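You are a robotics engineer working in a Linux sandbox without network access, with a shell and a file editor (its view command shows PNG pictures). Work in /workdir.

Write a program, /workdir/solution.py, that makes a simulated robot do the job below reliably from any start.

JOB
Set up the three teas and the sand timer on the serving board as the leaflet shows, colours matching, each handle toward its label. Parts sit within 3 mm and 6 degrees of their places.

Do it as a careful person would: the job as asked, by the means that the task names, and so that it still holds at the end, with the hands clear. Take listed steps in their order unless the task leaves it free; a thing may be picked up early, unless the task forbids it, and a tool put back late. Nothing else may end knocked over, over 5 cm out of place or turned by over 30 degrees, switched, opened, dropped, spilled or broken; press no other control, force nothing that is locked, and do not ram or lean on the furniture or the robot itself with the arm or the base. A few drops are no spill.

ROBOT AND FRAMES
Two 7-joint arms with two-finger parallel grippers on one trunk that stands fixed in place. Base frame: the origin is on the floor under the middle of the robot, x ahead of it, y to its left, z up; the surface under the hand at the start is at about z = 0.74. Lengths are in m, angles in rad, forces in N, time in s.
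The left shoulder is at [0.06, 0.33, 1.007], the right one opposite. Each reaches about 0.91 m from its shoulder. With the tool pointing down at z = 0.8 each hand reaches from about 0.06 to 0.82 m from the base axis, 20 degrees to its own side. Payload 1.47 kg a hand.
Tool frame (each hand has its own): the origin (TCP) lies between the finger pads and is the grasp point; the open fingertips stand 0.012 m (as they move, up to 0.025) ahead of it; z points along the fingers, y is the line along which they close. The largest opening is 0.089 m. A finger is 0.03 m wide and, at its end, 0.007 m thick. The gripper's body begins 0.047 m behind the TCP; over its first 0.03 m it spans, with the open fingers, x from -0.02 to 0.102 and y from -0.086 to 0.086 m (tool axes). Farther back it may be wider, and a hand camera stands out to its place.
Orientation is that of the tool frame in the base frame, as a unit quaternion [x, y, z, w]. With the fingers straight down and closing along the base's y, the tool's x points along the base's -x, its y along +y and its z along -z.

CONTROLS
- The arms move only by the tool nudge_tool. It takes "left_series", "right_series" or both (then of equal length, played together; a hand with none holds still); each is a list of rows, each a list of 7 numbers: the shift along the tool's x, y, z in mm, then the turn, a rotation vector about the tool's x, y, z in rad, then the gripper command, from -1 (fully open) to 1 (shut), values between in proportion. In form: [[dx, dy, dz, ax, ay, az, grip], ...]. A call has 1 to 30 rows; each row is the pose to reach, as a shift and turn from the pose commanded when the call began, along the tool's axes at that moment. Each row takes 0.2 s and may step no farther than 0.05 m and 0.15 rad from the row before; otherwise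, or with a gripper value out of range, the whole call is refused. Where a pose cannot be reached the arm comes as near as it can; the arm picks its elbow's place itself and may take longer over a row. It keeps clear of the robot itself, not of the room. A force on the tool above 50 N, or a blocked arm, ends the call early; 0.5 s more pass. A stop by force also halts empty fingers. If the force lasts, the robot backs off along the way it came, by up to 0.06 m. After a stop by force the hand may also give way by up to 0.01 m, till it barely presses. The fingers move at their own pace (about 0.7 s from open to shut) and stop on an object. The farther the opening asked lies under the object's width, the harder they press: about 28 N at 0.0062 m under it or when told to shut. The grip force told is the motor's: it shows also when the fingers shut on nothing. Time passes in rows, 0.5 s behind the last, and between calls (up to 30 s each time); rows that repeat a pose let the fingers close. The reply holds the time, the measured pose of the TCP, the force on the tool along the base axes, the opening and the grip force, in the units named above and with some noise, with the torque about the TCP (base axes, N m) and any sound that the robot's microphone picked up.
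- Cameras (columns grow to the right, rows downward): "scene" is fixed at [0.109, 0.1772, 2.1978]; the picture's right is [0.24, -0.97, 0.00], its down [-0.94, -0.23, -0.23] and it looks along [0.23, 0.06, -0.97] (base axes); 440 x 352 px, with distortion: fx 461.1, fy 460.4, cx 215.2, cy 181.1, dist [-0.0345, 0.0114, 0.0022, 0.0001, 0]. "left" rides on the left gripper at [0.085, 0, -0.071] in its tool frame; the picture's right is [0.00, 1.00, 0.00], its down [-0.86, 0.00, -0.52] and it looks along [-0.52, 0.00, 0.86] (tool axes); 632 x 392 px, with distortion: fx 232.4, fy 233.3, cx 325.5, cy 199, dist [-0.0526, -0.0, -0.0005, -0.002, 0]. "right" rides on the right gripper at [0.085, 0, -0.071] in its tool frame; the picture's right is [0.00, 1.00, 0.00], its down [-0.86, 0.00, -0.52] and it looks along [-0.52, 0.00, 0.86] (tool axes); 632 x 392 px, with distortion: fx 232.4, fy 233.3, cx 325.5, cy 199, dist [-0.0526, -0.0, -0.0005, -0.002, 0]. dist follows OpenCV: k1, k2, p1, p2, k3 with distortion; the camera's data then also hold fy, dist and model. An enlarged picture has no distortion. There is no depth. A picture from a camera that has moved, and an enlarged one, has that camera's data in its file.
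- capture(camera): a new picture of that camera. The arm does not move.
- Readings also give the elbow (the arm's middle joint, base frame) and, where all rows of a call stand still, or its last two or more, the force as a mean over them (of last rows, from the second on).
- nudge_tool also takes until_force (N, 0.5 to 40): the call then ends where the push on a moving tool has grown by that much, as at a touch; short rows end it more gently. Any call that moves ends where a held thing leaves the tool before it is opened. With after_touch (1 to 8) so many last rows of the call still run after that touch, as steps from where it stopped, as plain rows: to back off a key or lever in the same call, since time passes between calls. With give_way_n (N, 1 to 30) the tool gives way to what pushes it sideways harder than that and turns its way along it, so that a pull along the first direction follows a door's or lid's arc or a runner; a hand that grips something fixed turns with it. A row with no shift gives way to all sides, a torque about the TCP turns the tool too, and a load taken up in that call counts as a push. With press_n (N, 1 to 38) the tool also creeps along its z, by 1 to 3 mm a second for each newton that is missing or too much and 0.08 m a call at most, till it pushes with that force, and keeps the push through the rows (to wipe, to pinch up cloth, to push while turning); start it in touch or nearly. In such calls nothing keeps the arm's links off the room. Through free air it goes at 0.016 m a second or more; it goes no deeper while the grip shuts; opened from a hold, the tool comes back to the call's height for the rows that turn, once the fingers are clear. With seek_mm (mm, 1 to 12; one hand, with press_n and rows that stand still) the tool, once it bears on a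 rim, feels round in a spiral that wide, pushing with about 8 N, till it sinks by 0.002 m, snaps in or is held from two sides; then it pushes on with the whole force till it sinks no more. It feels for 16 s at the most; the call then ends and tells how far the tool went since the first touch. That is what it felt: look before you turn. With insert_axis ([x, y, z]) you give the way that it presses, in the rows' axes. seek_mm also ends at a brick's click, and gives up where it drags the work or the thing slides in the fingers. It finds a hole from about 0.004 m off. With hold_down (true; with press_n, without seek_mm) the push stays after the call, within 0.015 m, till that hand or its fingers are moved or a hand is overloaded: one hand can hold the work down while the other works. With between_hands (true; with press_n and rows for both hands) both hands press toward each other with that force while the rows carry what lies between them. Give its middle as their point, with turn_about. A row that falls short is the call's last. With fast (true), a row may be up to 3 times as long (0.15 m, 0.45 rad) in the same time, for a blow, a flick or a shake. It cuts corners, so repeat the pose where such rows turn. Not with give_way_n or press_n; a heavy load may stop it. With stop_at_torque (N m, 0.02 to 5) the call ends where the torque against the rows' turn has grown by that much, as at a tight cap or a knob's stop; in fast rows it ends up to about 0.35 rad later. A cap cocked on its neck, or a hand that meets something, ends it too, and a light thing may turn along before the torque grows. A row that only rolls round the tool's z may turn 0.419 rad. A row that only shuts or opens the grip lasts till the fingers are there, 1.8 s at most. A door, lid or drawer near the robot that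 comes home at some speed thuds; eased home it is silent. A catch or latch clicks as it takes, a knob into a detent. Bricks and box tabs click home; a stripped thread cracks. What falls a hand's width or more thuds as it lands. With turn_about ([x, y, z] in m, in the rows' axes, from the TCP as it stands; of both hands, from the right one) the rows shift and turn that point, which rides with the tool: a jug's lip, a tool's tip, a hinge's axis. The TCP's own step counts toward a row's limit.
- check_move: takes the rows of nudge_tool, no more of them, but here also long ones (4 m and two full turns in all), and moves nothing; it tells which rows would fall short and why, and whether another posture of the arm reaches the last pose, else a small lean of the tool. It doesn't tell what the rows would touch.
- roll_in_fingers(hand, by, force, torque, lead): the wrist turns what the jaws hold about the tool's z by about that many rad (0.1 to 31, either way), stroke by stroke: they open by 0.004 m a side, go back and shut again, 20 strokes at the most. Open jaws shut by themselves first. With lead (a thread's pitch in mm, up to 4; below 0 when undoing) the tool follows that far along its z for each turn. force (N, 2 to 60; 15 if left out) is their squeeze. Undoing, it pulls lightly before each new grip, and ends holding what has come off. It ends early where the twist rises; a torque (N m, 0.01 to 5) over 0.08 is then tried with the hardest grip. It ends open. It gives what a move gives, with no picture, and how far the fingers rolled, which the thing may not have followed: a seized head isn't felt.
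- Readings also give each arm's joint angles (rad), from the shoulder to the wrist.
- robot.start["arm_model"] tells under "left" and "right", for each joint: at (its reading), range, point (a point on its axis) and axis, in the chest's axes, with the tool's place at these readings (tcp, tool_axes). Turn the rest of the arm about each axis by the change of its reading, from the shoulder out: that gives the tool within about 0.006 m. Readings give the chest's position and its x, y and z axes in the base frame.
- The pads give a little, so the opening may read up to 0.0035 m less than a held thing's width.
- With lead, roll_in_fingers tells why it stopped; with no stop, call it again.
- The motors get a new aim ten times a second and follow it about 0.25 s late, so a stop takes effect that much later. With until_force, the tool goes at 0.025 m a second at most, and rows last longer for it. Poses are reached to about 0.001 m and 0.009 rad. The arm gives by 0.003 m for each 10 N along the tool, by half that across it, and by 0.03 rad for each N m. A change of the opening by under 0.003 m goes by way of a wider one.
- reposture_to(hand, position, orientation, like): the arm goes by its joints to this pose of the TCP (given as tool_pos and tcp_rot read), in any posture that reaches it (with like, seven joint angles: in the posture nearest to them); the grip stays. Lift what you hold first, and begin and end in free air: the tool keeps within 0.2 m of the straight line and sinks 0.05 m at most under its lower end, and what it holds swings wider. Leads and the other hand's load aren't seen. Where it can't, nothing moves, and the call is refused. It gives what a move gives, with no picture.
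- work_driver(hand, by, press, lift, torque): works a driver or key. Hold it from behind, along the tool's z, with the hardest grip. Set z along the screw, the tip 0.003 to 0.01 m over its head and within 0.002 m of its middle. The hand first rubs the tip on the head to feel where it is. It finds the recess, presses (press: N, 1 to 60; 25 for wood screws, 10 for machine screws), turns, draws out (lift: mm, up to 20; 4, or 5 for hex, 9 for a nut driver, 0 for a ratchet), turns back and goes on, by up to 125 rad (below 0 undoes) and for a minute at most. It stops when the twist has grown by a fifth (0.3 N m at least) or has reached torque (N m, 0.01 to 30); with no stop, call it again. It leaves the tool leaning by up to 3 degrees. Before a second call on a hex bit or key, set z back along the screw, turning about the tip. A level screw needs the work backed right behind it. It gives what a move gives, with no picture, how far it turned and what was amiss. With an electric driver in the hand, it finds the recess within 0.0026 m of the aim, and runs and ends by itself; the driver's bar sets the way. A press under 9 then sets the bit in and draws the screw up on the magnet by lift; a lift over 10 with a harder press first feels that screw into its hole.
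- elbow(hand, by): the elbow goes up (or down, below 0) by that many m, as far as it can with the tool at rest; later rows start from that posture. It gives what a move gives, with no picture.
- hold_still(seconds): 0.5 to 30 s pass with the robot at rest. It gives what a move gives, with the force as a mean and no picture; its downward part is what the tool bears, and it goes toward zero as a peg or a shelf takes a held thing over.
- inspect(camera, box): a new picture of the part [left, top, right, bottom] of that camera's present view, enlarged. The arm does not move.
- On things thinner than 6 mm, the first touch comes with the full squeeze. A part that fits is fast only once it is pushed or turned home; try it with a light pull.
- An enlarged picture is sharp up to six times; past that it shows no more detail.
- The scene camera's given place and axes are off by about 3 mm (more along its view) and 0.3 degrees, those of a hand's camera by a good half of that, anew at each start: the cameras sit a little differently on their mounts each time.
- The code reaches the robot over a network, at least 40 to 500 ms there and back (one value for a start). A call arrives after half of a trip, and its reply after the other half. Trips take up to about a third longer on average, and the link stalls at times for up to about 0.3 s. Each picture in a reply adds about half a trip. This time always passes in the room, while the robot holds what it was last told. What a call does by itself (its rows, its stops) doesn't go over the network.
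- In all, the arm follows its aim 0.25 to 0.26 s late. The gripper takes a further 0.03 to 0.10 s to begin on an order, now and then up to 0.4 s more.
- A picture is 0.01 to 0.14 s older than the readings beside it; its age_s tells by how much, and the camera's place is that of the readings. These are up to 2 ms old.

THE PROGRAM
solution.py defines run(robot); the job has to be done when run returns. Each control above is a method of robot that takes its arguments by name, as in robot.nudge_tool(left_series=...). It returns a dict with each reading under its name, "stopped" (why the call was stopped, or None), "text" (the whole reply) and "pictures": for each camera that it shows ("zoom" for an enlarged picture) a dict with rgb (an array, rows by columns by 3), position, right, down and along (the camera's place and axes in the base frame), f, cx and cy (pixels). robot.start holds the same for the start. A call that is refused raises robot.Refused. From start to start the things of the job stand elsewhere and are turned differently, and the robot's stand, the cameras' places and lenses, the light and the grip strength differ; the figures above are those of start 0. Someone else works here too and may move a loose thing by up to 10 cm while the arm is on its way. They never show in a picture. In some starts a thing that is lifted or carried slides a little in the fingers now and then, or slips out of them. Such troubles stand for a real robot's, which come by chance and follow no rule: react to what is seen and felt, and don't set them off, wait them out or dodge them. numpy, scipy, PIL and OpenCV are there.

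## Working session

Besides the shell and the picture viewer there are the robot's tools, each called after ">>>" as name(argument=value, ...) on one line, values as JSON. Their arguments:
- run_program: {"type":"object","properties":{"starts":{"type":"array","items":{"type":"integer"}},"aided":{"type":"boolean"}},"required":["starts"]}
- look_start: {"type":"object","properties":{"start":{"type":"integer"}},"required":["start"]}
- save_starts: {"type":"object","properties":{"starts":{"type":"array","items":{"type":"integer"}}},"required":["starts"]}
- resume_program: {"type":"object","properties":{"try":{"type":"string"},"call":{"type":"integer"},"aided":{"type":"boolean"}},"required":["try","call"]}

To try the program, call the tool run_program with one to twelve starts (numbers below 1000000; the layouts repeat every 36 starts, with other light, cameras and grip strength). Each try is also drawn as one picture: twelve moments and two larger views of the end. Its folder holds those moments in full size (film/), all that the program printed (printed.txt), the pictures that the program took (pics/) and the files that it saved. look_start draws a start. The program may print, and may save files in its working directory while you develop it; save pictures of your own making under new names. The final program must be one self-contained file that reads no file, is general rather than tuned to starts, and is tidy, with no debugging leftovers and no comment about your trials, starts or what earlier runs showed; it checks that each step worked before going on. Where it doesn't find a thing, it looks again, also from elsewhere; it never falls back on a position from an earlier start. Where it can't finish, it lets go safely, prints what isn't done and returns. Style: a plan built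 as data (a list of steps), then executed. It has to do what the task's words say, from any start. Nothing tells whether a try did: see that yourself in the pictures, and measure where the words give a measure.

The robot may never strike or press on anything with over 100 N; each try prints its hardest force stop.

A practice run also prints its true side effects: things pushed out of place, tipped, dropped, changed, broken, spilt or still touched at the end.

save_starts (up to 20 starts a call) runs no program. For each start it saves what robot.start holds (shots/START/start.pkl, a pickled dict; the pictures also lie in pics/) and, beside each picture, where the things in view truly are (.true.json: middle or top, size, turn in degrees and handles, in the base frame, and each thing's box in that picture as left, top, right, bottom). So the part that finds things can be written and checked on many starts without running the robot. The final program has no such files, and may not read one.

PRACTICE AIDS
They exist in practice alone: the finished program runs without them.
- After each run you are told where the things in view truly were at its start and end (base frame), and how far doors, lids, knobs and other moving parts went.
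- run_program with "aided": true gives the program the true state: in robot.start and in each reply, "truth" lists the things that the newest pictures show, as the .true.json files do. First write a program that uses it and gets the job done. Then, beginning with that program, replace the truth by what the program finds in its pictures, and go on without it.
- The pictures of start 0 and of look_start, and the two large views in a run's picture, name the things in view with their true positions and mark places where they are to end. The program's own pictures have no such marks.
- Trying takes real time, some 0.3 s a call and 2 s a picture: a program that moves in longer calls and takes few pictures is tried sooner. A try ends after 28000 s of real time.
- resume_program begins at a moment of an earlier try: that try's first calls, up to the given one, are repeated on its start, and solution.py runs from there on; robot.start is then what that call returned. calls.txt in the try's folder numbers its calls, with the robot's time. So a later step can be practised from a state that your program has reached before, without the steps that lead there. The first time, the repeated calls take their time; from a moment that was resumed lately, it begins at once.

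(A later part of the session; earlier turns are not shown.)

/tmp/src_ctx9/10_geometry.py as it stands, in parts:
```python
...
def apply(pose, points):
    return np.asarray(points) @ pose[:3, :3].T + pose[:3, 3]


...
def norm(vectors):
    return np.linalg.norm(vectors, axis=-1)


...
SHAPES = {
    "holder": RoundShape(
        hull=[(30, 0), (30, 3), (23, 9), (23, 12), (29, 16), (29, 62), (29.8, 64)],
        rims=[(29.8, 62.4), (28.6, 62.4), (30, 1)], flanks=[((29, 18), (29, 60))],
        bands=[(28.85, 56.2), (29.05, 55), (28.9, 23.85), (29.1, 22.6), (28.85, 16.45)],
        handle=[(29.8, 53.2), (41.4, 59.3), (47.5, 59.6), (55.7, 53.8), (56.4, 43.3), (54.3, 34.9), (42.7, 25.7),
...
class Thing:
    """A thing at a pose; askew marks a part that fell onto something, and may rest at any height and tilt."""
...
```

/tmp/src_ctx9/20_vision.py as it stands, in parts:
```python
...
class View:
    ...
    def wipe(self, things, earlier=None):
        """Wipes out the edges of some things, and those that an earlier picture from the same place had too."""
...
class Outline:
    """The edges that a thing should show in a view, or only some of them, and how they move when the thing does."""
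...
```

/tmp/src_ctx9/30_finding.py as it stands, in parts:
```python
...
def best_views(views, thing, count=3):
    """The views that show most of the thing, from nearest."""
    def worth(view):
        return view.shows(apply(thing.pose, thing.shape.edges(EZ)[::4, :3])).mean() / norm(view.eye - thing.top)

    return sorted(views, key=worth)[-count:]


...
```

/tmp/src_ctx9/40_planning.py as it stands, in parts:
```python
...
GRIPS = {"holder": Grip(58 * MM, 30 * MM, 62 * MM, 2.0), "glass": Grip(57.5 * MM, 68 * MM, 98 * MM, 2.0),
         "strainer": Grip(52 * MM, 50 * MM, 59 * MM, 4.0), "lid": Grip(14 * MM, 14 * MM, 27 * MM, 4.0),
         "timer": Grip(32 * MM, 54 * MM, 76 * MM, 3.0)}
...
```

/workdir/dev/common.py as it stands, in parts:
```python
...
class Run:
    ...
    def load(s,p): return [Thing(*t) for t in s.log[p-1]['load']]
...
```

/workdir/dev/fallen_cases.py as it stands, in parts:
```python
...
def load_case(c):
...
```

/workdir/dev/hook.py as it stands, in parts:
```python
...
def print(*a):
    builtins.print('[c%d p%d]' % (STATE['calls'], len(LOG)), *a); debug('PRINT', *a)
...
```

```bash
cd /workdir && cat src/10_geometry.py
```

```text
"""Sets up three teas and a sand timer on the serving board, in the leaflet's order.

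The hand cameras find every thing by fitting its outline to the edges in their pictures. Each step
of the plan takes one part, measures how it hangs in the fingers, sets it on its seat by touch and
looks whether it sits right. Lengths are in metres, except in the tables marked as millimetres.
"""
import contextlib
import copy
import functools
import itertools
from collections import Counter
from dataclasses import dataclass, replace

import cv2
import numpy as np
from scipy.interpolate import CubicSpline
from scipy.ndimage import maximum_filter
from scipy.optimize import least_squares, linear_sum_assignment
from scipy.spatial.transform import Rotation

MM = 1e-3
DEG = np.pi / 180
EX, EY, EZ = np.eye(3)
AZIMUTHS = np.arange(0, 360, 10) * DEG
TABLE_Z = 0.74


# ---------------------------------------------------------------- frames

def frame(position=(0, 0, 0), turn=(0, 0, 0)):
    """A 4 x 4 pose from a position and a rotation vector."""
    pose = np.eye(4)
    pose[:3, :3] = Rotation.from_rotvec(turn).as_matrix()
    pose[:3, 3] = position
    return pose


def upright(position, yaw=0.0):
    return frame(position, EZ * yaw)


def apply(pose, points):
    return np.asarray(points) @ pose[:3, :3].T + pose[:3, 3]


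def inverse(pose):
    return np.linalg.inv(pose)


def shifted(pose, shift):
    return frame(shift) @ pose


def displaced(pose, twist, pivot):
    """The pose shifted by twist[:3] and turned by twist[3:] about a pivot."""
    return frame(pivot + twist[:3], twist[3:]) @ shifted(pose, -pivot)


def turn_of(pose):
    return Rotation.from_matrix(pose[:3, :3]).as_rotvec()


def yaw_of(pose):
    return np.arctan2(pose[1, 0] - pose[0, 1], pose[0, 0] + pose[1, 1])


def lean_of(pose):
    return np.arccos(np.clip(pose[2, 2], -1, 1))


def wrap(angle):
    return (angle + np.pi) % (2 * np.pi) - np.pi


def norm(vectors):
    return np.linalg.norm(vectors, axis=-1)


def unit(vectors):
    return vectors / np.maximum(norm(vectors), 1e-12)[..., None]


def slide(direction, extent):
    """A freedom of a fit: a shift of up to that extent along a direction."""
    return np.r_[direction, 0, 0, 0] * extent


def swivel(axis, extent):
    """A freedom of a fit: a turn of up to that angle about an axis."""
    return np.r_[0, 0, 0, axis] * extent


def on_plane(extent):
    return [slide(EX, extent), slide(EY, extent)]


# ---------------------------------------------------------------- shapes

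def circle(radius, height, count=48, centre=(0, 0)):
    """Points on a level circle and their tangents, as rows of six numbers."""
    angle = np.arange(count) * 2 * np.pi / count
    cos, sin, zero = np.cos(angle), np.sin(angle), np.zeros(count)
    return np.c_[centre[0] + radius * cos, centre[1] + radius * sin, height + zero, -sin, cos, zero]


def polyline(corners, spacing):
    """Points along straight pieces and their tangents, as rows of six numbers."""
    rows = []
    for start, end in itertools.pairwise(np.asarray(corners, float)):
        count = max(1, round(norm(end - start) / spacing))
        share = (np.arange(count)[:, None] + 0.5) / count
        rows.append(np.c_[start + share * (end - start), np.tile(unit(end - start), (count, 1))])
    return np.vstack(rows)


class RoundShape:
    """A turned part with its foot at the origin; all arguments are (radius, height) in mm.

    hull is its profile, rims are the circles that show as edges, bands those that show only from
    near, flanks the cones whose silhouette shows, and handle is the middle line of a tube on the side of -y.
    """
    TUBE = 2.9 * MM

    def __init__(self, hull, rims, bands=(), flanks=(), handle=()):
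        self.hull = np.array(hull) * MM
        self.radius, self.height = self.hull.max(axis=0)
        self.rims = np.vstack([circle(r * MM, z * MM, 48 if r > 10 else 20) for r, z in rims])
        self.bands = [circle(r * MM, z * MM) for r, z in bands]
        self.flanks = np.array(flanks) * MM
        profile = polyline([(0, 0, 0), *[(r, 0, z) for r, z in self.hull], (0, 0, self.height)], 1.4 * MM)
        self.skin = np.vstack([circle(r, z, int(r / (0.22 * MM)) + 1)[:, :3] for r, _, z in profile[:, :3]])
        if handle:
            curve = CubicSpline(np.linspace(0, 1, len(handle)), [(0, -r * MM, z * MM) for r, z in handle])
            self.handle = polyline(curve(np.linspace(0, 1, 61)), 1)
            tube = [self.handle[:, :3] + np.array(side) * self.TUBE for side in itertools.product((-1, 0, 1), repeat=3)]
            self.skin = np.vstack([self.skin, *tube])

    def edges(self, eye):
        edge_on = abs(unit(eye - EZ * self.height / 2)[2]) < 0.4
        rows = [self.rims[::3 if edge_on else 1], *(self.bands if norm(eye) < 0.26 else [])]
        for (r0, z0), (r1, z1) in self.flanks:
            cos = (r0 + (r1 - r0) / (z1 - z0) * (eye[2] - z0)) / max(norm(eye[:2]), 1e-6)
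            if abs(cos) < 0.95:
                for angle in np.arctan2(eye[1], eye[0]) + np.array([-1, 1]) * np.arccos(cos):
                    out = np.array([np.cos(angle), np.sin(angle), 0])
                    rows.append(polyline([out * r0 + EZ * z0, out * r1 + EZ * z1], 4 * MM))
        return np.vstack(rows)

    def handle_edges(self, eye):
        middle, tangents = self.handle[:, :3], self.handle[:, 3:]
        across = unit(np.cross(tangents, eye - middle))
        rows = np.vstack([np.c_[middle + side * self.TUBE * across, tangents] for side in (-1, 1)])
        apart = norm(np.cross(unit(rows[:, :3] - eye)[:, None], middle - eye)).min(axis=1)
        return rows[apart > 0.93 * self.TUBE]

    def hides(self, points, eye):
        """Which points (in the part's frame) the part covers from that eye."""
        ray = unit(eye - points)
        nearest = ((EZ * self.height / 2 - points) * ray).sum(axis=1)
        along = np.maximum(nearest - 0.06, 0)[:, None] + np.arange(1, 120, 1.5) * MM
        probe = points[:, None] + ray[:, None] * along[..., None]
        wall = np.interp(probe[..., 2], self.hull[:, 1], self.hull[:, 0], left=0)
        return ((norm(probe[..., :2]) < wall - 0.5 * MM) & (probe[..., 2] < self.height - 1.5 * MM)).any(axis=1)


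class FlatShape:
    """A thing whose edges are the same from every side; skin holds points all over its upper face."""
    height = 0.0

    def __init__(self, skin, *rows):
        self.skin, self.rows = skin, np.vstack(rows)

    def edges(self, eye):
        return self.rows

    def hides(self, points, eye):
        return np.zeros(len(points), bool)


def grid(low, high, spacing):
    """Points that fill a box, no farther apart than the spacing."""
    counts = np.ceil(np.subtract(high, low) / spacing).astype(int) + 1
    steps = [np.linspace(*limits) for limits in zip(low, high, counts)]
    return np.stack(np.meshgrid(*steps, indexing="ij"), axis=-1).reshape(-1, len(steps))


def rectangle(half_x, half_y, height):
    return [(i * half_x, j * half_y, height) for i, j in ((-1, -1), (1, -1), (1, 1), (-1, 1), (-1, -1))]


BOARD_HALF = np.array([180, 70]) * MM
BOARD_FLOOR, BOARD_TOP = 12 * MM, 20 * MM
TEA_RINGS = np.array([(-125, 16), (-30, 16), (65, 16)]) * MM
TIMER_RING = np.array([143, 16]) * MM
LABEL_Y = -52 * MM
LEAFLET_HALF, LEAFLET_DEPTH, LEAFLET_HEIGHT = 210 * MM, 151 * MM, 267 * MM


def on_leaflet(x, up):
    """A point on the leaflet's face, which leans back from the origin; up runs from 0 to 1."""
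    return x, up * LEAFLET_DEPTH, np.interp(up, [0, 1], [3 * MM, LEAFLET_HEIGHT])


TIMER_PROFILE = dict(hull=[(16, 0), (16, 6), (11, 6.1), (11, 69.9), (16, 70), (16, 76)],
                     rims=[(15.9, 75.55), (15.9, 70.25), (15.9, 6.1), (15.9, 1)])
LID_HULL = [(21, 0), (21, 6.9), (27, 7), (27, 10.4), (7, 13), (7, 27)]
LYING_LEAN = {"glass": 87.6 * DEG, "strainer": 78.5 * DEG, "timer": 90 * DEG, "lid": 141 * DEG}
LYING_SHAPES = {"timer": RoundShape(**TIMER_PROFILE, flanks=[((r, 8), (r, 68)) for r in (10.6, 11, 13, 13.4)]),
                "lid": RoundShape(LID_HULL, rims=[(26.75, 10.4), (26.75, 7.4), (20.9, 0.3)])}
SHAPES = {
    "holder": RoundShape(
        hull=[(30, 0), (30, 3), (23, 9), (23, 12), (29, 16), (29, 62), (29.8, 64)],
        rims=[(29.8, 62.4), (28.6, 62.4), (30, 1)], flanks=[((29, 18), (29, 60))],
        bands=[(28.85, 56.2), (29.05, 55), (28.9, 23.85), (29.1, 22.6), (28.85, 16.45)],
        handle=[(29.8, 53.2), (41.4, 59.3), (47.5, 59.6), (55.7, 53.8), (56.4, 43.3), (54.3, 34.9), (42.7, 25.7),
                (29.7, 25.5)]),
    "glass": RoundShape(
        hull=[(24, 0), (25, 2), (29, 98)],
        rims=[(29.1, 98.3), (26.6, 98.3), (25.1, 2.4)], flanks=[((25.3, 8), (28.6, 90))]),
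    "strainer": RoundShape(
        hull=[(20.5, 0), (25, 46), (30, 46.5), (30, 48.5), (26, 48.6), (26, 59)],
        rims=[(25.95, 58.4), (22.15, 58.4), (29.75, 47.5), (20.45, 1.6)], flanks=[((20.8, 3), (25, 44))]),
    "lid": RoundShape(
        hull=LID_HULL, rims=[(26.75, 10.4), (26.75, 7.6), (6.9, 26.8)], flanks=[((7, 15), (7, 25))]),
    "timer": RoundShape(**TIMER_PROFILE),
    "board": FlatShape(
        grid((*-BOARD_HALF, BOARD_TOP), (*BOARD_HALF, BOARD_TOP), 1.4 * MM),
        polyline(rectangle(*BOARD_HALF, BOARD_TOP), 8 * MM),
        *[circle(r * MM, z * MM, centre=ring) for ring in TEA_RINGS for r, z in ((34.6, 18.1), (31, 16.6))],
        *[circle(r * MM, z * MM, 32, TIMER_RING) for r, z in ((20.4, 20.2), (16.8, 18.7))]),
    "leaflet": FlatShape(
        np.column_stack(on_leaflet(*grid((-LEAFLET_HALF, 0), (LEAFLET_HALF, 1.3), (1.4 * MM, 0.009)).T)),
        *[polyline([on_leaflet(-LEAFLET_HALF, up), on_leaflet(LEAFLET_HALF, up)], 16 * MM) for up in (0, 0.46, 0.9, 1)],
        *[polyline([on_leaflet(x * MM, 0), on_leaflet(x * MM, 0.9)], 12 * MM) for x in (-210, -100, 0, 100, 210)]),
}


@dataclass(eq=False)
class Thing:
    """A thing at a pose; askew marks a part that fell onto something, and may rest at any height and tilt."""
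    kind: str
    pose: np.ndarray
    colour: str | None = None
    askew: bool = False

    @property
    def shape(self):
        return (LYING_SHAPES if self.kind in LYING_SHAPES and self.lies else SHAPES)[self.kind]

    @property
    def foot(self):
        return self.pose[:3, 3]

    @property
    def top(self):
        return apply(self.pose, EZ * self.shape.height)

    @property
    def middle(self):
        return (self.foot + self.top) / 2

    @property
    def lies(self):
        return self.kind in LYING_LEAN and lean_of(self.pose) > LYING_LEAN[self.kind] / 2

    def points(self, every=1):
        """Points all over the thing, or only every so many of them."""
        return apply(self.pose, self.shape.skin[::every])

    def leeway(self, extent):
        """The freedoms of a fit: a shift over the table, and a turn or a tilt for the things that can show one."""
        if self.askew:
            tilts = [swivel(axis, extent / 0.04) for axis in self.pose.T[:2, :3]]
            return on_plane(extent) + [slide(EZ, extent)] + tilts
        if self.lies:
            return on_plane(extent) + [swivel(EZ, extent / 0.05)]
        return on_plane(extent) + ([swivel(EZ, extent / 0.23)] if self.kind == "board" else [])

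    def at(self, pose):
        return replace(self, pose=pose)

    def hides(self, points, eye):
        local = inverse(self.pose)
        return self.shape.hides(apply(local, points), apply(local, eye))

    def __str__(self):
        return f"{self.colour} {self.kind}" if self.colour else self.kind


def lying(kind, point, heading, lean=None):
    """The pose of a part that lies over a point, or leans that far, with its top toward the heading."""
    part = Thing(kind, upright((0, 0, 0), heading) @ frame(turn=EY * (lean or LYING_LEAN[kind])))
    return shifted(part.pose, point - np.r_[part.middle[:2], part.points()[:, 2].min()])


def resting(part, height):
    """The pose in which a part comes to rest on a level surface at that height."""
    if part.lies:
        return lying(part.kind, np.r_[part.middle[:2], height], np.arctan2(part.pose[1, 2], part.pose[0, 2]))
    return upright((*part.foot[:2], height), yaw_of(part.pose))


# ---------------------------------------------------------------- the hand

MAX_OPENING = 0.089
CAMERA_AT = np.array([0.085, 0.0, -0.071])
CAMERA_ON_HAND = frame(CAMERA_AT, -31.14 * DEG * EY) @ frame(turn=90 * DEG * EZ)


def fingertip(opening):
    """How far the fingertips stand ahead of the TCP."""
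    return np.interp(opening, [0, 0.015, 0.04, 0.06, 0.075, 0.089], [25, 24.6, 23.3, 20.5, 17, 12]) * MM


def hand_boxes(opening):
    """The hand as boxes (low corner, high corner) in the tool frame; the finger plates come first."""
    half, tip = opening / 2 / MM, fingertip(opening) / MM
    elbow = min(half + 51, 86)
    finger = [((-16, half, tip - 41), (16, half + 9, tip)),
              ((-9, half + 9, tip - 41), (9, half + 15, tip - 8)),
              ((-16, half + 2, tip - 56), (16, half + 21, tip - 41)),
              ((-16, half - 8, tip - 72), (16, half + 14, tip - 56)),
              ((-8, half + 14, tip - 68), (8, half + 38, tip - 53)),
              ((-8, 45, tip - 100), (8, elbow, tip - 67))]
    boxes = [box for low, high in finger
             for box in ((low, high), ((low[0], -high[1], low[2]), (high[0], -low[1], high[2])))]
    boxes += [((-21, -53, -55), (23, 53, -47)), ((-21, -53, -150), (35, 53, -55)), ((-50, -18, -115), (-21, 18, -72)),
              ((35, -8, -125), (75, 8, -85)), ((68, -16, -104), (112, 16, -60))]
    return np.array(boxes) * MM
```

```bash
cd /workdir && ls runs | tail -16; ls runs/033_start129; cat runs/033_start129/printed.txt | tail -20; cat dev/judge2.py; cat dev/fallen_cases.py; cat dev/t69.py; cat dev/t67.py
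```

```text
031_start121
031_start122
031_start141
032_start123
032_start124
032_start125
032_start126
032_start152
032_start177
033_start127
033_start128
033_start129
033_start130
033_start131
033_start132
033_start133
calls.txt
film
film.png
pics
printed.txt
solution.py
glass on ring 3: the glass is not where it was
import re,sys,numpy as np
from judge import rot,RINGS
for line in sys.stdin:
    if not line.strip(): continue
    tag,rest=line.split(':',1)
    T=[(n.strip(),np.array(eval(c)),float(y)) for n,c,y in re.findall(r'([a-z ]+) middle (\[.*?\]), turned (-?[\d.]+)',rest)]
    _,bc,by=[t for t in T if t[0]=='serving board'][0]; rings=bc[:2]+RINGS@rot(by).T; out=[]; wa=0
    for nm,c3,y in T:
        if nm in('serving board','tea leaflet'): continue
        c=c3[:2]; z={'glass holder':.784,'tea glass':.817,'sand timer':.79}.get(nm,.886 if 'lid' in nm else .85)
        if nm=='glass holder': c=c+rot(y)@[0,.0153]; wa=max(wa,abs((y-by+180)%360-180))
        want={'black':[0],'green':[1],'pink':[2],'sand':[3]}.get(nm.split()[0],[0,1,2])
        out.append((np.linalg.norm(rings[want]-c,axis=1).min()*1e3,nm,abs(c3[2]-z)*1e3))
    print(tag,len(out),'parts, worst %.1f mm (%s)'%max(out)[:2],'dz %.0f'%max(o[2] for o in out),'handles %.0f deg'%wa)
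from plain import *
from drops import cases
def dev_cases():
    for pre in '021 024 025 027 028 030'.split():
        for c in cases(pre):
            d,p,kind,col,ring,mode,t,b,rest=c
            q=next((int(l.split(' p')[1].split()[0]) for l in rest[:80] if 'seek fallen' in l),None)
            if t and q and q<=p+10: yield ('dev',d.split('/')[-1],q,kind,col,ring,np.array(t['centre']),t['tilt'])
PLAIN=[('plain','033_start130',719,'timer',None,3,np.array([.566,.201,.77]),90),('plain','031_start116',647,'timer',None,3,None,90),('plain','026_start109',313,'glass',None,1,None,88)]
def load_case(c):
    how,d,q,kind,col,ring,centre,tilt=c
    if how=='dev':
        R=Run(d); first=[R.view(i) for i in range(1,9)]; views=[R.view(i) for i in range(q-7,q+1)]; known=R.things(q)
        start=[x for x in true_things(int(d.split('start')[1])) if x.kind in GRIPS]
    else:
        R=Plain(d); T,M=pickle.load(open('/tmp/%s.pkl'%d,'rb')); T=[Thing(*t) for t in T]; start=T[2:]
        for k in M: R.cams[k].mount=M[k]
        j=R.keys.index(q); first,views=[[R.view(k,'left' if i<4 else 'right') for i,k in enumerate(ks)] for ks in (R.keys[:8],R.keys[j-7:j+1])]
        tb=Table.__new__(Table); tb.board=T[0]; tb.board_while_empty={}; tb.labels=list(COLOURS); plan=make_plan(tb)
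        if kind=='timer': known=T[:2]+[tb.place(s) for s in plan[:-1]]
        else: known=[t for t in T if t.kind not in('holder','glass') or t.kind=='glass' and t.foot[1]<-.05 and t.foot[0]>.7]+[tb.place(s) for s in plan[:4]]
    for v in first: v.wipe(start)
    return first,views,known
if __name__=='__main__':
    for c in dev_cases(): print(c)
from common import *
R=pickle.load(open('/tmp/t67.pkl','rb'))
F={'w':lambda o:(o['w']-.04*o['askew'],'pose'),'n0-b0':lambda o:(o['n0']-o['b0']-.04*o['askew'],'pose'),'n-b':lambda o:(o['n']-o['b']-.04*o['askew'],'pose2'),'mix':lambda o:((o['w2']+o['n']-o['b'])/2-.04*o['askew'],'pose2')}
print(list(F))
for c,out in sorted(R,key=lambda r:r[0][3]):
    how,d,q,kind,col,ring,centre,tilt=c
    cen=lambda P:apply(P,[0,0,SHAPES[kind].height/2])
    if centre is None: centre=cen(max(out,key=lambda o:o['n']-o['b'])['pose2'])
    row=''
    for name,f in F.items():
        S=[(f(o)[0],norm(cen(o[f(o)[1]])-centre)/MM,i) for i,o in enumerate(out) if o['col']]
        lim=22 if kind!='holder' else 25
        t=max([s for s in S if s[1]<lim],default=(0,99,-1)); fa=max([s for s in S if s[1]>=lim],default=(0,0))
        row+=' | %.2f %.2f %s%2.0f #%d'%(t[0],fa[0],'!' if t[0]<fa[0]+.05 else ' ',t[1],t[2])
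    print(d.replace('_start','_'),q,kind,tilt,row)
from fallen_cases import *
from multiprocessing import Pool
def work(c):
    how,d,q,kind,col,ring,centre,tilt=c
    first,now,known=load_case(c); t0=time.time()
    for v in now: v.wipe([x for x in known if x.kind in GRIPS])
    new=[copy.copy(v) for v in now]
    for v,e in zip(new,first): v.wipe([],e)
    chart=Chart(new,TABLE_AREA); terrain,guesses=Terrain(known),[]
    for pose,votes in fallen_votes(chart,kind):
        for point,count in chart.peaks(votes,3):
            guess=Thing(kind,shifted(pose,point),col); points=guess.points(20); guess.askew=terrain.heights[terrain.cells(points)].any()
            if guess.askew or points[:,2].min()<TABLE_Z+MM: guesses.append((count,guess))
    tried,out=[],[]
    for count,guess in sorted(guesses,key=lambda p:-p[0]):
        if len(tried)==30 or sum(norm(guess.middle-o.middle)<.04 for o in tried)>=10: continue
        tried.append(guess); vs=best_views(new,guess); ix=[new.index(v) for v in vs]; N=[now[i] for i in ix]; B=[first[i] for i in ix]
        part,w=fit_fallen(vs,guess,known); p2,n=fit(N,part,part.leeway(3*MM),known)
        out.append(dict(count=count,askew=part.askew,pose=part.pose,pose2=p2.pose,w=w,n0=match(N,part,known),b0=match(B,part,known),n=n,b=match(B,p2,known),w2=match(vs,p2,known),col=col is None or part_colour(vs,part)==col))
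    return c,out
C=[c for c in list(dev_cases())+PLAIN if c[6] is None or c[6][2]<.8]
R=Pool(2).map(work,C,1); pickle.dump(R,open('/tmp/t67.pkl','wb'))
```

```bash
cd /workdir && cat dev/t63.py; cat dev/t62.py; cat dev/t72.py; cat dev/common.py; cat dev/plain.py
```

```text
from plain import *
R=Plain('033_start130'); T,M=pickle.load(open('/tmp/033_start130.pkl','rb')); T=[Thing(*t) for t in T]
for k in M: R.cams[k].mount=M[k]
board=T[0]; timer=[t for t in T if t.kind=='timer'][0]
v=R.view(590,'left',.048); timer,sc=refit(v,timer,[]); print(timer.foot,sc)
g=GRIPS['timer']; hold=inverse(v.hand)@shifted(timer.pose,EZ*(g.high-g.low+12*MM)); ims=[]; hold[1,3]=0
board,sc=refit(R.view(597,'left',.032),board,[]); print(board.foot,sc,yaw_of(board.pose)/DEG,'ring',apply(board.pose,(*TIMER_RING,0)))
for k in (594,597,601,605,609,614,618,622,626,630,640):
    v=R.view(k,'left',.0316); load=timer.at(v.hand@hold); new,sc=fit_load(v,load,board if 597<k<639 else None)
    cl=v.hand[:3,1]; ax=unit(np.cross(cl,EZ))
    free,fs=fit([v],new,[slide(ax,2*MM),slide(cl,2*MM),slide(EZ,2*MM),swivel(cl,4*DEG),swivel(ax,5*DEG)])
    loc=lambda t:(apply(inverse(v.hand),t.foot)/MM).round(1)
    b2,bs=refit(v,board,[free])
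    print(k,'before %.2f after %.2f'%(match([v],load),sc),'foot',loc(new),'| free %.2f'%fs,'foot',loc(free),'top',(apply(inverse(v.hand),free.top)/MM).round(1),'ring',apply(b2.pose,(*TIMER_RING,0))[:2],'%.2f'%bs)
    if k!=597: hold=inverse(v.hand)@new.pose
    if k in(594,601,605,618): ims+=[draw(v,[new],[],gain=2)[:, 166:466],draw(v,[free],[],gain=2)[:, 166:466]]
Image.fromarray(np.vstack([np.hstack(ims[i:i+4]) for i in range(0,len(ims),4)])).save('/workdir/v/a.png')
from common import *
from multiprocessing import Pool
exec(open('/tmp/old_fit_load.txt').read())
A=pickle.load(open('/tmp/t59.pkl','rb')); rng=np.random.default_rng(1)
real=[(a,None) for a in A if norm(a['prior'])>2.3 and a['ttilt']<90 or a['tilt']>24 and a['kind'] in('timer','holder') and a['over'] or (a['d'],a['p'])==('028_start53',110)]
O=[a for a in A if a['over'] and norm(a['prior'])<1.2]
syn=[(a,(rng.uniform(-3,3),rng.uniform(0,8),rng.uniform(-3,3)*(i%2))) for k in GRIPS for i,a in enumerate(rng.permutation([a for a in O if a['kind']==k])[:24])]
def work(x):
    a,pert=x; R=Run(a['d']); p=a['p']; v=R.view(p); load=R.load(p)[0]; load=load.at(v.hand@inverse(log_hand(R.log[p-1]))@load.pose)
    S=min([t for t in R.things(p) if t.kind==FITS[load.kind].below],key=lambda t:norm((t.foot-load.foot)[:2])) if a['over'] else None
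    if pert is None: start=load; cen=lambda x:apply(x.pose,[0,-.0153*(x.kind=='holder'),x.shape.height/2]); err=lambda n:(cen(n)-cen(load))/MM+a['prior']
    else:
        c=v.hand[:3,1]; start=load.at(displaced(load.pose,np.r_[unit(np.cross(c,EZ))*pert[0]*MM+EZ*pert[1]*MM,c*pert[2]*DEG],v.hand[:3,3])); err=lambda n:(n.foot-load.foot)/MM-a['old'][3]
    return a,pert,[(err(n),lean_of(n.pose)/DEG,sc) for n,sc in (fit_load_old(v,start),fit_load(v,start,S))]
syn=[s for s in syn if s[0]['kind'] in('strainer','lid','timer')]
out=Pool(2).map(work,real+syn,1); np.set_printoptions(precision=1)
for a,pert,r in out:
    if pert is None: print(a['d'],a['p'],a['kind'],int(a['over']),'t%.0f'%a['tilt'],a['prior'],a['ttilt'],*['|%s %.1f %.2f'%x for x in r])
for k in GRIPS:
    B=[x for x in out if x[1] is not None and x[0]['kind']==k]
    print(k,*['| xy med %.1f >1.2: %d z>2: %d'%(np.median([norm(x[2][i][0][:2]) for x in B]),sum(norm(x[2][i][0][:2])>1.2 for x in B),sum(abs(x[2][i][0][2])>2 for x in B)) for i in(0,1)])
for a,pert,r in out:
    if pert is not None and (max(norm(x[0][:2]) for x in r)>.9): print(a['d'],a['p'],a['kind'],'t%.0f'%a['tilt'],np.array(pert),*['|%s %.1f %.2f'%x for x in r])
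from fallen_cases import *
O={c[1:3]:(c,o) for c,o in pickle.load(open('/tmp/t67.pkl','rb'))}; ims=[]
for key in (('021_start78',251),('025_start45',274),('025_start45',67),('030_start69',289)):
    c,out=O[key]; kind=c[3]; first,now,known=load_case(c)
    o=max([o for o in out if o['col'] and norm(apply(o['pose'],[0,0,SHAPES[kind].height/2])-c[6])>.1],key=lambda o:o['n0']-o['b0']); p=Thing(kind,o['pose'])
    vs=best_views(now,p); print(key,p.middle,lean_of(p.pose)/DEG,o['n0'],o['b0'],[len(Outline(v,p,known)) for v in vs])
    v=vs[-1]; x,y=v.project(p.middle).astype(int); col=[]
    for w in (v,first[now.index(v)]):
        im=np.pad(draw(w,[p],[],s=2),((150,150),(150,150),(0,0))); col.append(im[2*y+30:2*y+270,2*x:2*x+300])
    ims.append(np.vstack(col))
Image.fromarray(np.hstack(ims)).save('/workdir/v/a.png')
import os,sys,glob,pickle,json,time
sys.path.insert(0,'/workdir')
exec(''.join(open(f).read() for f in sorted(glob.glob('/workdir/src/*.py'))))
def debug(*a,**k): pass
from lay import truth
from sheet import sheet
np.set_printoptions(suppress=True,linewidth=170,precision=4)
KIND={'glass holder':'holder','tea glass':'glass','sand timer':'timer','serving board':'board','tea leaflet':'leaflet'}
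def as_thing(t):
    n=t['name']; k=KIND.get(n,'lid' if 'lid' in n else 'strainer'); a=np.radians(t['yaw'])
    p=np.array([*t['centre'][:2],t['foot_top_z'][0]]); T=upright(p,a)
    if k=='holder': T=T@frame([0,.0153,0])
    if k=='leaflet': T=T@frame([0,-.0965,0])
    return Thing(k,T,n.split()[0] if k in('lid','strainer') else None)
def true_things(s): return [as_thing(t) for t in truth(s%36)]
def log_hand(l): c=l['cam']; return frame(l['r'][c+'_tool_pos'],Rotation.from_quat(l['r'][c+'_tcp_rot']).as_rotvec())
def draw(view,things,others=(),s=1,gain=1.5):
    im=cv2.resize(np.clip(view.rgb*gain,0,255).astype('u1'),None,fx=s,fy=s,interpolation=cv2.INTER_CUBIC)
    for t in things:
        o=Outline(view,t,[x for x in others if x is not t],(lambda e:np.vstack([t.shape.edges(e),t.shape.handle_edges(e)])) if t.kind=='holder' else None)
        for p in o.pixels: cv2.circle(im,tuple(np.round(((p+.5)*s-.5)*16).astype(int)),10,(0,255,255),-1,cv2.LINE_AA,4)
    return im
from PIL import Image
class Run:
    def __init__(s,d):
        d=sorted(glob.glob(f'/workdir/runs/{d}*'))[0]; P=pickle.load(open(d+'/log.pkl','rb')); s.log=P['log']; s.mounts={k:v.copy() for k,v in P['mounts'].items()}; s.dir=d
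        s.files=[f for f in sorted(glob.glob(d+'/pics/*.png'),key=lambda f:int(f.split('/')[-1].split('_')[0])) if '/000_' not in f]
        assert len(s.files)==len(s.log),(len(s.files),len(s.log))
        s.cams={k:Camera() for k in s.mounts}
        for l in s.log: s.cams[l['cam']].compare(given_pose(l['pic']),log_hand(l))
        if os.path.exists(d+'/mounts.pkl'): s.mounts=pickle.load(open(d+'/mounts.pkl','rb'))
        for k in s.cams: s.cams[k].mount=s.mounts[k]
    def view(s,p):
        l=s.log[p-1]; l['pic']['rgb']=np.array(Image.open(s.files[p-1]).convert('RGB')); return View(l['pic'],s.cams[l['cam']],l['r'][l['cam']+'_width'])
    def things(s,p): return [Thing(*t) for t in s.log[p-1]['things']]
    def load(s,p): return [Thing(*t) for t in s.log[p-1]['load']]
    def truth(s,p):
        T=s.log[p-1]['truth']; return T['things'] if isinstance(T,dict) else T
from common import *
class Plain:
    """a run without a log: pictures and their json only"""
    def __init__(s,d):
        s.dir='/workdir/runs/'+d; s.files={int(f.split('/')[-1].split('_')[0]):f for f in glob.glob(s.dir+'/pics/*.png') if '/000_' not in f}; s.keys=sorted(s.files); s.cams={k:Camera() for k in('left','right')}
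    def view(s,k,side,w=.089):
        p=json.load(open(s.files[k][:-3]+'json')); p['rgb']=np.array(Image.open(s.files[k]).convert('RGB')); return View(p,s.cams[side],w)
    def survey(s):
        views=[s.view(k,'left' if i<4 else 'right') for i,k in enumerate(s.keys[:8])]
        chart=Chart(views,TABLE_AREA); fur=[find_board(chart),find_leaflet(chart)]; things=fur+find_parts(chart,PARTS,fur)
        close=[s.view(k,'right' if i<4 else 'left') for i,k in enumerate(s.keys[8:16])]
        calibrate(list(s.cams.values()),views+close,[t for t in things if t.kind in('strainer','lid','glass')],things)
        fur[0].pose=fit(best_views(views,fur[0]),fur[0],on_plane(5*MM),things[1:])[0].pose
        return things
if __name__=='__main__':
    R=Plain(sys.argv[1]); T=R.survey(); pickle.dump(([(t.kind,t.pose,t.colour) for t in T],{k:c.mount for k,c in R.cams.items()}),open('/tmp/%s.pkl'%sys.argv[1],'wb'))
```

```bash
cd /workdir && cat dev/ed.py; cat > dev/t73.py <<'EOF'
from fallen_cases import *
R=pickle.load(open('/tmp/t67.pkl','rb'))
for c,out in sorted(R,key=lambda r:r[0][3]):
    how,d,q,kind,col,ring,centre,tilt=c
    first,now,known=load_case(c)
    for v in now: v.wipe([x for x in known if x.kind in GRIPS])
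    cen=lambda P:apply(P,[0,0,SHAPES[kind].height/2])
    if centre is None: centre=cen(max(out,key=lambda o:o['n']-o['b'])['pose2'])
    row=[]
    for o in sorted([o for o in out if o['col']],key=lambda o:-(o['n0']-o['b0']))[:6]:
        p=Thing(kind,o['pose']); vs=best_views(now,p); O=[Outline(v,p,known) for v in vs]
        if o['n0']-o['b0']>.22: row.append('%s%.2f n%d s%.1f'%('T' if norm(cen(o['pose'])-centre)<.025 else 'F',o['n0']-o['b0'],sum(len(x) for x in O if len(x)>=10),sum(x.share for x in O)))
    T=[r for r in row if r[0]=='T'][:1]; F=[r for r in row if r[0]=='F'][:3]
    print(d.replace('_start','_'),q,kind,tilt,T,F)
EOF
cd dev && OMP_NUM_THREADS=1 python t73.py
```

```text
def sub(f,a,b,n=1):
    s=open(f).read(); assert s.count(a)>=1,(f,a); assert n!=1 or s.count(a)==1,(f,a,s.count(a)); open(f,'w').write(s.replace(a,b))
def between(f,a,b,new):
    s=open(f).read(); i=s.index(a); j=s.index(b,i); open(f,'w').write(s[:i]+new+s[j:])
G,V,F,P,A,J=['/workdir/src/%s.py'%n for n in '10_geometry 20_vision 30_finding 40_planning 50_arm 60_job'.split()]
021_63 69 glass 88 ['T0.72 n254 s2.6'] []
021_63 81 glass 88 ['T0.77 n315 s3.0'] []
021_78 69 glass 88 ['T0.65 n304 s2.6'] []
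024_42 53 glass 88 ['T0.67 n175 s2.2'] []
025_45 67 glass 88 ['T0.76 n294 s2.9'] []
025_45 84 glass 88 ['T0.75 n231 s2.5'] []
025_45 101 glass 88 ['T0.65 n149 s2.0'] []
025_46 55 glass 88 ['T0.72 n258 s2.7'] []
028_42 65 glass 88 ['T0.70 n237 s2.5'] []
030_66 64 glass 88 ['T0.62 n269 s2.7'] []
030_69 68 glass 88 ['T0.58 n298 s3.0'] []
030_71 61 glass 88 ['T0.50 n231 s2.0'] []
026_109 313 glass 88 ['T0.50 n329 s2.8'] ['F0.44 n171 s2.2']
021_62 36 holder 0 ['T0.65 n422 s3.0'] []
021_63 48 holder 16 ['T0.74 n430 s3.0'] []
021_64 43 holder 0 ['T0.60 n428 s3.0'] []
021_65 59 holder 3 ['T0.69 n389 s2.7'] []
021_72 29 holder 0 ['T0.64 n383 s2.7'] []
021_73 29 holder 2 ['T0.66 n428 s3.0'] []
021_78 43 holder 3 ['T0.62 n371 s2.6'] []
021_89 54 holder 0 ['T0.42 n354 s2.5'] []
021_63 194 lid 150 ['T0.47 n279 s2.4'] []
025_44 131 lid 141 ['T1.00 n236 s2.0'] []
025_45 149 lid 141 ['T0.69 n344 s3.0'] []
030_66 113 lid 141 ['T0.67 n254 s3.0'] []
030_69 289 lid 0 [] ['F0.33 n173 s1.6', 'F0.32 n180 s1.7', 'F0.28 n154 s1.5']
030_71 116 lid 141 ['T0.74 n230 s2.2'] []
021_73 221 strainer 79 ['T0.49 n190 s3.0'] []
021_89 148 strainer 78 ['T0.71 n397 s3.0'] []
025_40 72 strainer 78 ['T0.56 n123 s2.1'] ['F0.23 n235 s2.0', 'F0.23 n235 s2.0']
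025_46 108 strainer 78 ['T0.74 n270 s2.7'] []
030_69 108 strainer 78 [] []
021_62 337 timer 93 ['T0.87 n469 s2.9'] []
021_63 271 timer 90 ['T0.48 n405 s2.5'] []
021_64 201 timer 90 ['T0.69 n579 s3.0'] []
021_65 274 timer 90 ['T0.43 n655 s3.0'] []
021_72 264 timer 0 ['T0.55 n414 s3.0'] ['F0.22 n421 s2.6']
021_78 251 timer 90 ['T0.50 n523 s2.5'] ['F0.52 n442 s2.7', 'F0.51 n439 s2.7', 'F0.51 n435 s2.7']
025_40 131 timer 90 ['T0.66 n486 s3.0'] []
025_40 144 timer 90 ['T0.67 n461 s2.5'] []
025_41 139 timer 90 ['T0.63 n423 s2.6'] []
025_44 196 timer 86 ['T0.35 n650 s3.0'] []
025_45 274 timer 90 ['T0.75 n499 s3.0'] []
025_48 151 timer 90 ['T0.66 n580 s3.0'] []
028_42 140 timer 90 ['T0.68 n541 s2.6'] []
030_42 120 timer 90 ['T0.64 n448 s2.5'] []
030_42 132 timer 90 ['T0.67 n405 s2.5'] []
033_130 719 timer 90 ['T0.49 n581 s3.0'] []
031_116 647 timer 90 ['T0.59 n659 s3.0'] []
```

```bash
cd /workdir/dev && sed -i "s/\[:6\]:/:/" t73.py && OMP_NUM_THREADS=1 python t73.py | grep "'F"
```

```text
021_63 69 glass 88 ['T0.72 n254 s2.6'] ['F0.24 n175 s2.1', 'F0.24 n176 s2.1', 'F0.24 n161 s2.1']
021_63 81 glass 88 ['T0.77 n315 s3.0'] ['F0.28 n181 s2.4', 'F0.28 n178 s2.3', 'F0.26 n168 s2.2']
021_78 69 glass 88 ['T0.65 n304 s2.6'] ['F0.27 n224 s2.7', 'F0.27 n242 s2.9', 'F0.24 n288 s2.9']
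024_42 53 glass 88 ['T0.67 n175 s2.2'] ['F0.25 n156 s1.8', 'F0.25 n134 s1.7', 'F0.25 n133 s1.7']
025_45 67 glass 88 ['T0.76 n294 s2.9'] ['F0.39 n11 s0.1']
025_45 84 glass 88 ['T0.75 n231 s2.5'] ['F0.23 n186 s2.2', 'F0.22 n182 s2.2', 'F0.22 n170 s2.2']
025_45 101 glass 88 ['T0.65 n149 s2.0'] ['F0.28 n142 s1.7', 'F0.28 n138 s1.7', 'F0.26 n150 s2.0']
025_46 55 glass 88 ['T0.72 n258 s2.7'] ['F0.23 n164 s2.2', 'F0.23 n163 s2.2', 'F0.22 n207 s2.4']
028_42 65 glass 88 ['T0.70 n237 s2.5'] ['F0.24 n232 s2.5']
030_66 64 glass 88 ['T0.62 n269 s2.7'] ['F0.35 n206 s2.5', 'F0.35 n225 s2.7', 'F0.35 n208 s2.5']
030_69 68 glass 88 ['T0.58 n298 s3.0'] ['F0.26 n294 s2.9', 'F0.25 n280 s2.9', 'F0.25 n281 s2.9']
030_71 61 glass 88 ['T0.50 n231 s2.0'] ['F0.24 n184 s2.3', 'F0.24 n180 s2.2', 'F0.24 n162 s2.1']
026_109 313 glass 88 ['T0.50 n329 s2.8'] ['F0.44 n171 s2.2', 'F0.30 n212 s2.7', 'F0.29 n202 s2.6']
030_69 289 lid 0 [] ['F0.33 n173 s1.6', 'F0.32 n180 s1.7', 'F0.28 n154 s1.5']
025_40 72 strainer 78 ['T0.56 n123 s2.1'] ['F0.23 n235 s2.0', 'F0.23 n235 s2.0', 'F0.23 n235 s2.0']
025_46 108 strainer 78 ['T0.74 n270 s2.7'] ['F0.29 n151 s2.6', 'F0.29 n150 s2.6', 'F0.29 n151 s2.6']
021_63 271 timer 90 ['T0.48 n405 s2.5'] ['F0.24 n293 s2.2']
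021_64 201 timer 90 ['T0.69 n579 s3.0'] ['F0.29 n510 s2.8', 'F0.29 n509 s2.8', 'F0.29 n508 s2.8']
021_65 274 timer 90 ['T0.43 n655 s3.0'] ['F0.27 n339 s2.5']
021_72 264 timer 0 ['T0.55 n414 s3.0'] ['F0.22 n421 s2.6']
021_78 251 timer 90 ['T0.50 n523 s2.5'] ['F0.52 n442 s2.7', 'F0.51 n439 s2.7', 'F0.51 n435 s2.7']
025_40 131 timer 90 ['T0.66 n486 s3.0'] ['F0.32 n195 s1.2', 'F0.31 n206 s1.2', 'F0.30 n417 s2.6']
025_40 144 timer 90 ['T0.67 n461 s2.5'] ['F0.29 n417 s2.6', 'F0.29 n417 s2.6', 'F0.26 n400 s2.5']
025_45 274 timer 90 ['T0.75 n499 s3.0'] ['F0.48 n41 s0.2', 'F0.47 n49 s0.2', 'F0.28 n18 s0.1']
031_116 647 timer 90 ['T0.59 n659 s3.0'] ['F0.22 n559 s3.0']
```

```bash
cd /workdir && sed -n 1,140p src/40_planning.py; cat src/50_arm.py
```

```text
# ---------------------------------------------------------------- planning grasps and routes

SHOULDERS = {"left": np.array([0.06, 0.33, 1.007]), "right": np.array([0.06, -0.33, 1.007])}
UPPER_ARM, FOREARM, FOREARM_SKEW = 0.2977, 0.3512, 12.75 * DEG
WRIST_BACK, WRIST_ASIDE, WRIST_NEAREST, WRIST_REACH = 0.247, 0.076, 0.21, 0.634
PARKING, HANDS_APART, TRUNK_APART = {"left": (0.36, 0.58), "right": (0.36, -0.58)}, 0.26, 0.25
MOST_TWIST, MOST_TILT, LEAST_BEND = 150 * DEG, 62 * DEG, 22 * DEG
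CRUISE_Z = TABLE_Z + 0.115
ROUTE_MARGIN, TABLE_MARGIN = 16 * MM, 5 * MM
LAST_RESORT = 10.0
CLOSENESS_COSTS = {2 * MM: np.inf, 4 * MM: LAST_RESORT, 8 * MM: 1.0, ROUTE_MARGIN: 0.3}
TILTS = (*range(0, 61, 5), -5, -10, -15, -20)
RELAY_COST = 1.5
HEADINGS = AZIMUTHS[4::9]


@dataclass(frozen=True)
class Grip:
    """Where a part is held: its width there, the band of heights that the pads may cover, and the hand's tilts."""
    width: float
    low: float
    high: float
    tilt_cost: float
    tilts: tuple = TILTS

    @property
    def approach(self):
        return self.width + 16 * MM

    @property
    def release(self):
        return self.width + 10 * MM


def either_way(*tilts):
    return (*tilts, *np.negative(tilts))


GRIPS = {"holder": Grip(58 * MM, 30 * MM, 62 * MM, 2.0), "glass": Grip(57.5 * MM, 68 * MM, 98 * MM, 2.0),
         "strainer": Grip(52 * MM, 50 * MM, 59 * MM, 4.0), "lid": Grip(14 * MM, 14 * MM, 27 * MM, 4.0),
         "timer": Grip(32 * MM, 54 * MM, 76 * MM, 3.0)}
SLANTS = either_way(*range(35, 70, 5), *range(70, 111, 10))
LYING_GRIPS = {
    "glass": [replace(GRIPS["glass"], tilts=SLANTS), Grip(54 * MM, 26 * MM, 74 * MM, 2.0, either_way(80, 90, 100)),
              Grip(52 * MM, -4 * MM, 44 * MM, 2.5, either_way(80, 90, 100))],
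    "strainer": [replace(GRIPS["strainer"], tilts=SLANTS), Grip(46 * MM, 0, 48 * MM, 4.5, either_way(80, 90, 100))],
    "timer": [replace(GRIPS["timer"], tilts=SLANTS),
              Grip(32 * MM, -21 * MM, 27 * MM, 3.5, either_way(*range(80, 141, 10)))],
    "lid": [Grip(54 * MM, -15 * MM, 33 * MM, 1.0, either_way(*range(80, 161, 5)))]}


def attitude(azimuth, tilt):
    """The tool pointing down with its camera toward the azimuth, the fingers leaning that way by the tilt."""
    return frame(turn=EZ * azimuth) @ frame(turn=EX * np.pi) @ frame(turn=EY * tilt)


def azimuth_of(hand):
    return np.arctan2(hand[..., 0, 1], -hand[..., 1, 1])


def tilt_of(hand):
    return np.arctan2(hand[..., 2, 0], -hand[..., 2, 2])


def closes_level(hands):
    return np.abs(hands[..., 2, 1]) < 6 * DEG


@functools.cache
def grasp_in_part(grip, tilt):
    """The tool's pose in a part's frame that puts the part's axis through the middle of the pads' cover."""
    turned, tip = attitude(0, tilt), fingertip(grip.width)
    pad = apply(turned, grid((-15 * MM, 0, tip - 36 * MM), (15 * MM, 0, tip), 0.5 * MM))
    rise = max(grip.low - pad[:, 2].min(), (grip.low + grip.high) / 2 - pad[:, 2].mean())
    return shifted(turned, (-pad[pad[:, 2] + rise < grip.high, 0].mean(), 0, rise))


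@functools.cache
def hand_skin(*openings):
    """Points all over the hand, at these openings, and over the wrist behind it."""
    boxes = np.unique(np.vstack([hand_boxes(opening) for opening in openings]), axis=0)
    faces = [points[np.isclose(points[:, None], box).any(axis=(1, 2))]
             for box in boxes for points in [grid(*box, 9 * MM if box[0, 2] > -0.06 else 14 * MM)]]
    return np.vstack(faces + [circle(0.052, -back, 16)[:, :3] for back in np.arange(0.16, 0.31, 0.025)])


def flange_of(hands):
    return hands[..., :3, 3] - WRIST_BACK * hands[..., :3, 2]


def wrist_of(hands, side):
    flange = flange_of(hands)
    inward = np.cross(np.cross(hands[..., :3, 2], SHOULDERS[side] - flange), hands[..., :3, 2])
    return flange + WRIST_ASIDE * unit(inward)


def stretch_of(hands, side):
    return norm(wrist_of(hands, side) - SHOULDERS[side])


def bend_of(hands, side):
    """The angle by which the tool points below the forearm, with the elbow up; near zero the wrist would flip."""
    span = wrist_of(hands, side) - SHOULDERS[side]
    stretch = norm(span)
    at_wrist = np.arccos(np.clip((FOREARM ** 2 + stretch ** 2 - UPPER_ARM ** 2) / (2 * FOREARM * stretch), -1, 1))
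    pitch = (np.arcsin(span[..., 2] / stretch) - at_wrist - FOREARM_SKEW)[..., None]
    outward, tool = unit(span * (1, 1, 0)), hands[..., :3, 2]
    along = ((outward * np.cos(pitch) + EZ * np.sin(pitch)) * tool).sum(axis=-1)
    above = ((EZ * np.cos(pitch) - outward * np.sin(pitch)) * tool).sum(axis=-1)
    return np.where(above < 0.05, np.arccos(along), 0)


def strain_of(hands, side):
    """What tool poses cost for lying near, or a little beyond, the limits that the arm is kept within."""
    stretch, (twist, tilt) = stretch_of(hands, side), np.abs(polar(hands, side)[3:])
    flange = flange_of(hands)
    apart = norm(flange[..., :2] - np.multiply(PARKING[side], (1, -1)))
    excess = np.max([(stretch - WRIST_REACH) / (12 * MM), (WRIST_NEAREST - stretch) / (15 * MM),
                     (HANDS_APART - apart) / (20 * MM), (TRUNK_APART - flange[..., 0]) / (30 * MM),
                     (twist - MOST_TWIST) / (12 * DEG), (tilt - MOST_TILT) / (12 * DEG),
                     (LEAST_BEND - bend_of(hands, side)) / (7 * DEG)], axis=0)
    ease = 0.03 * twist ** 2 + 15 * (stretch - 0.61).clip(0)
    return np.where(excess < 1, ease + LAST_RESORT * (excess > 0.1), np.inf)


def polar(hands, side):
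    """The tool's distance and bearing from the shoulder, its height, its twist from that bearing and its tilt."""
    x, y, _ = np.moveaxis(hands[..., :3, 3] - SHOULDERS[side], -1, 0)
    bearing = np.arctan2(y, x)
    return np.array([np.hypot(x, y), bearing, hands[..., 2, 3], wrap(azimuth_of(hands) - bearing), tilt_of(hands)])


def from_polar(side, distance, bearing, height, twist, tilt):
    """The tool's pose for such figures, drawn in toward the shoulder where it would be out of reach."""
    outward = np.array([np.cos(bearing), np.sin(bearing), 0])
    hand = shifted(attitude(bearing + twist, tilt), SHOULDERS[side] * (1, 1, 0) + distance * outward + height * EZ)
    for _ in range(3):
        hand = shifted(hand, -outward * max(stretch_of(hand, side) - WRIST_REACH, 0))


# ---------------------------------------------------------------- the arms

TOUCH = 3


class Setback(Exception):
    """Something did not go as planned; the step may be tried again."""


def shake(pose, other):
    """The distance and the angle between two poses."""
    between = inverse(pose) @ other
    return norm(between[:3, 3]), norm(turn_of(between))


def blend(pose, other, share):
    between = inverse(pose) @ other
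    return pose @ frame(share * between[:3, 3], share * turn_of(between))


def eased(path, pace):
    """Poses, one for each row, that run along the path at up to that pace, starting and ending gently."""
    lengths = [max(distance / pace, angle / 0.13, 1e-6) for distance, angle in map(shake, path, path[1:])]
    marks = np.r_[0, np.cumsum(lengths)]
    time = np.linspace(0, 1, int(1.5 * marks[-1]) + 3)[1:]
    places = np.interp(marks[-1] * time ** 2 * (3 - 2 * time), marks, np.arange(len(path)))
    pieces = np.minimum(places.astype(int), len(path) - 2)
    return [blend(path[piece], path[piece + 1], place - piece) for piece, place in zip(pieces, places)]


class Arm:
    """One arm with its gripper and camera. aim is the pose last commanded, pose the one measured."""

    def __init__(self, robot, side):
        self.robot, self.side = robot, side
        self.read(robot.start)
        self.aim, self.closure, self.camera = self.pose, -1.0, Camera()
        self.lens = View(robot.start["pictures"][side], Camera(), self.opening)
        self.part = self.grip = self.hold = self.dropped = None

    def read(self, reply):
        turn = Rotation.from_quat(reply[f"{self.side}_tcp_rot"]).as_rotvec()
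        self.pose, self.opening = frame(reply[f"{self.side}_tool_pos"], turn), reply[f"{self.side}_width"]
        self.joints = reply[f"{self.side}_joint angles"]
        self.reply = reply  #DBG

    @property
    def load(self):
        """The held part, where it is now."""
        return self.part.at(self.pose @ self.hold)

    @property
    def skin(self):
        """Points all over the hand and what it holds, in the tool frame."""
        hand = hand_skin(round(self.opening, 2))
        return np.vstack([hand, apply(self.hold, self.part.shape.skin[::30])]) if self.part else hand

    def command(self, control, **arguments):
        """Calls one of the robot's controls; reads from the reply where the arm is and whether it kept its load."""
        try:
            reply = getattr(self.robot, control)(**arguments)
        except self.robot.Refused as refusal:
            raise Setback(f"the {self.side} arm refuses: {refusal}") from refusal
        self.read(reply)
        if self.part and self.opening < self.grip.width - 8 * MM:
            self.aim, self.dropped, self.part = self.pose, self.load, None
            raise Setback(f"the {self.dropped} slipped out of the fingers")
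        return reply

    def series(self, poses):
        steps = [inverse(self.aim) @ pose for pose in poses]
        return {f"{self.side}_series": [[*map(float, np.r_[step[:3, 3] / MM, turn_of(step)]), self.closure]
                                        for step in steps]}

    def can_follow(self, path):
        reply = self.robot.check_move(**self.series(path))
        if f"{self.side} hand would fall short" in reply: debug('SHORT', reply['text'][:400])  #DBG
        return f"{self.side} hand would fall short" not in reply

    def follow(self, path, pace=0.04, **stop):
        """Moves through the poses; tells whether it got to the end without being stopped."""
        poses = eased([self.aim, *path], pace)
        for chunk in np.array_split(poses, -(-len(poses) // 30)):
            reply = self.command("nudge_tool", **self.series(chunk), **stop)
            distance, angle = shake(self.pose, chunk[-1])
            if reply["stopped"] or distance > 8 * MM or angle > 3 * DEG:
                if not stop or 'as asked' not in str(reply['stopped']): debug('STOP', reply['stopped'], distance, angle, reply[f'{self.side}_joint angles'], reply['text'][:300])  #DBG
                self.aim = self.pose
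                return False
            self.aim = blend(chunk[-1], self.pose, 0.2)
        return True

    def move(self, *path, pace=0.04, **stop):
        if not self.follow(path, pace, **stop):
            raise Setback(f"the {self.side} arm was stopped on its way")

    def set_opening(self, opening):
        self.closure = float(np.clip(1 - 2 * opening / MAX_OPENING, -1, 1))
        self.command("nudge_tool", **self.series([self.aim] * 3))

    def reposture(self, goal):
        """Goes to a pose in the plain posture: the elbow up, in the upright plane through the wrist."""
        _, bearing, _, twist, _ = polar(goal, self.side)
        sign = np.sign(SHOULDERS[self.side][1])
        _, lean, swing, elbow, _, wrist, _ = self.joints
        like = [-sign * bearing, lean * np.cos(swing), 0, elbow, 0, abs(wrist), sign * twist]
        self.command("reposture_to", hand=self.side, position=goal[:3, 3].tolist(), like=[*map(float, like)],
                     orientation=Rotation.from_rotvec(turn_of(goal)).as_quat().tolist())
        self.aim = blend(goal, self.pose, 0.5)

    def cruise(self, route):
        """Follows a route through free air, in legs between which the elbow's drift is taken back."""
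        change = np.abs(polar(route[-1], self.side) - polar(self.aim, self.side))
        for leg in np.array_split(route, int((change / (0.25, 0.8, 1, 0.8, 0.6)).max()) + 1):
            if not self.can_follow(leg[::-3][::-1]):
                raise Setback(f"the {self.side} arm can't follow its route")
            self.move(*leg)
            if abs(self.joints[2]) > 18 * DEG:
                self.reposture(self.aim)

    def look(self, points=None):
        """A picture: the whole view, or the part of it that holds the points, enlarged."""
        if points is None:
            picture = self.robot.capture(camera=self.side)["pictures"][self.side]
        else:
            pixels = self.lens.project(apply(self.lens.hand @ inverse(self.pose), points)).clip(0, self.lens.size)
            low, high = pixels.min(axis=0), pixels.max(axis=0)
            size = np.clip(((high - low + 16) / self.lens.size).max(), 1 / 5, 1) * self.lens.size
            corner = np.clip((low + high - size) / 2, 0, self.lens.size - size)
            box = np.r_[corner, corner + size].astype(int).tolist()
            picture = self.robot.inspect(camera=self.side, box=box)["pictures"]["zoom"]
        view = View(picture, self.camera, self.opening)
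        self.camera.compare(view.given, self.pose)
        self.pose = view.hand
        return view
```

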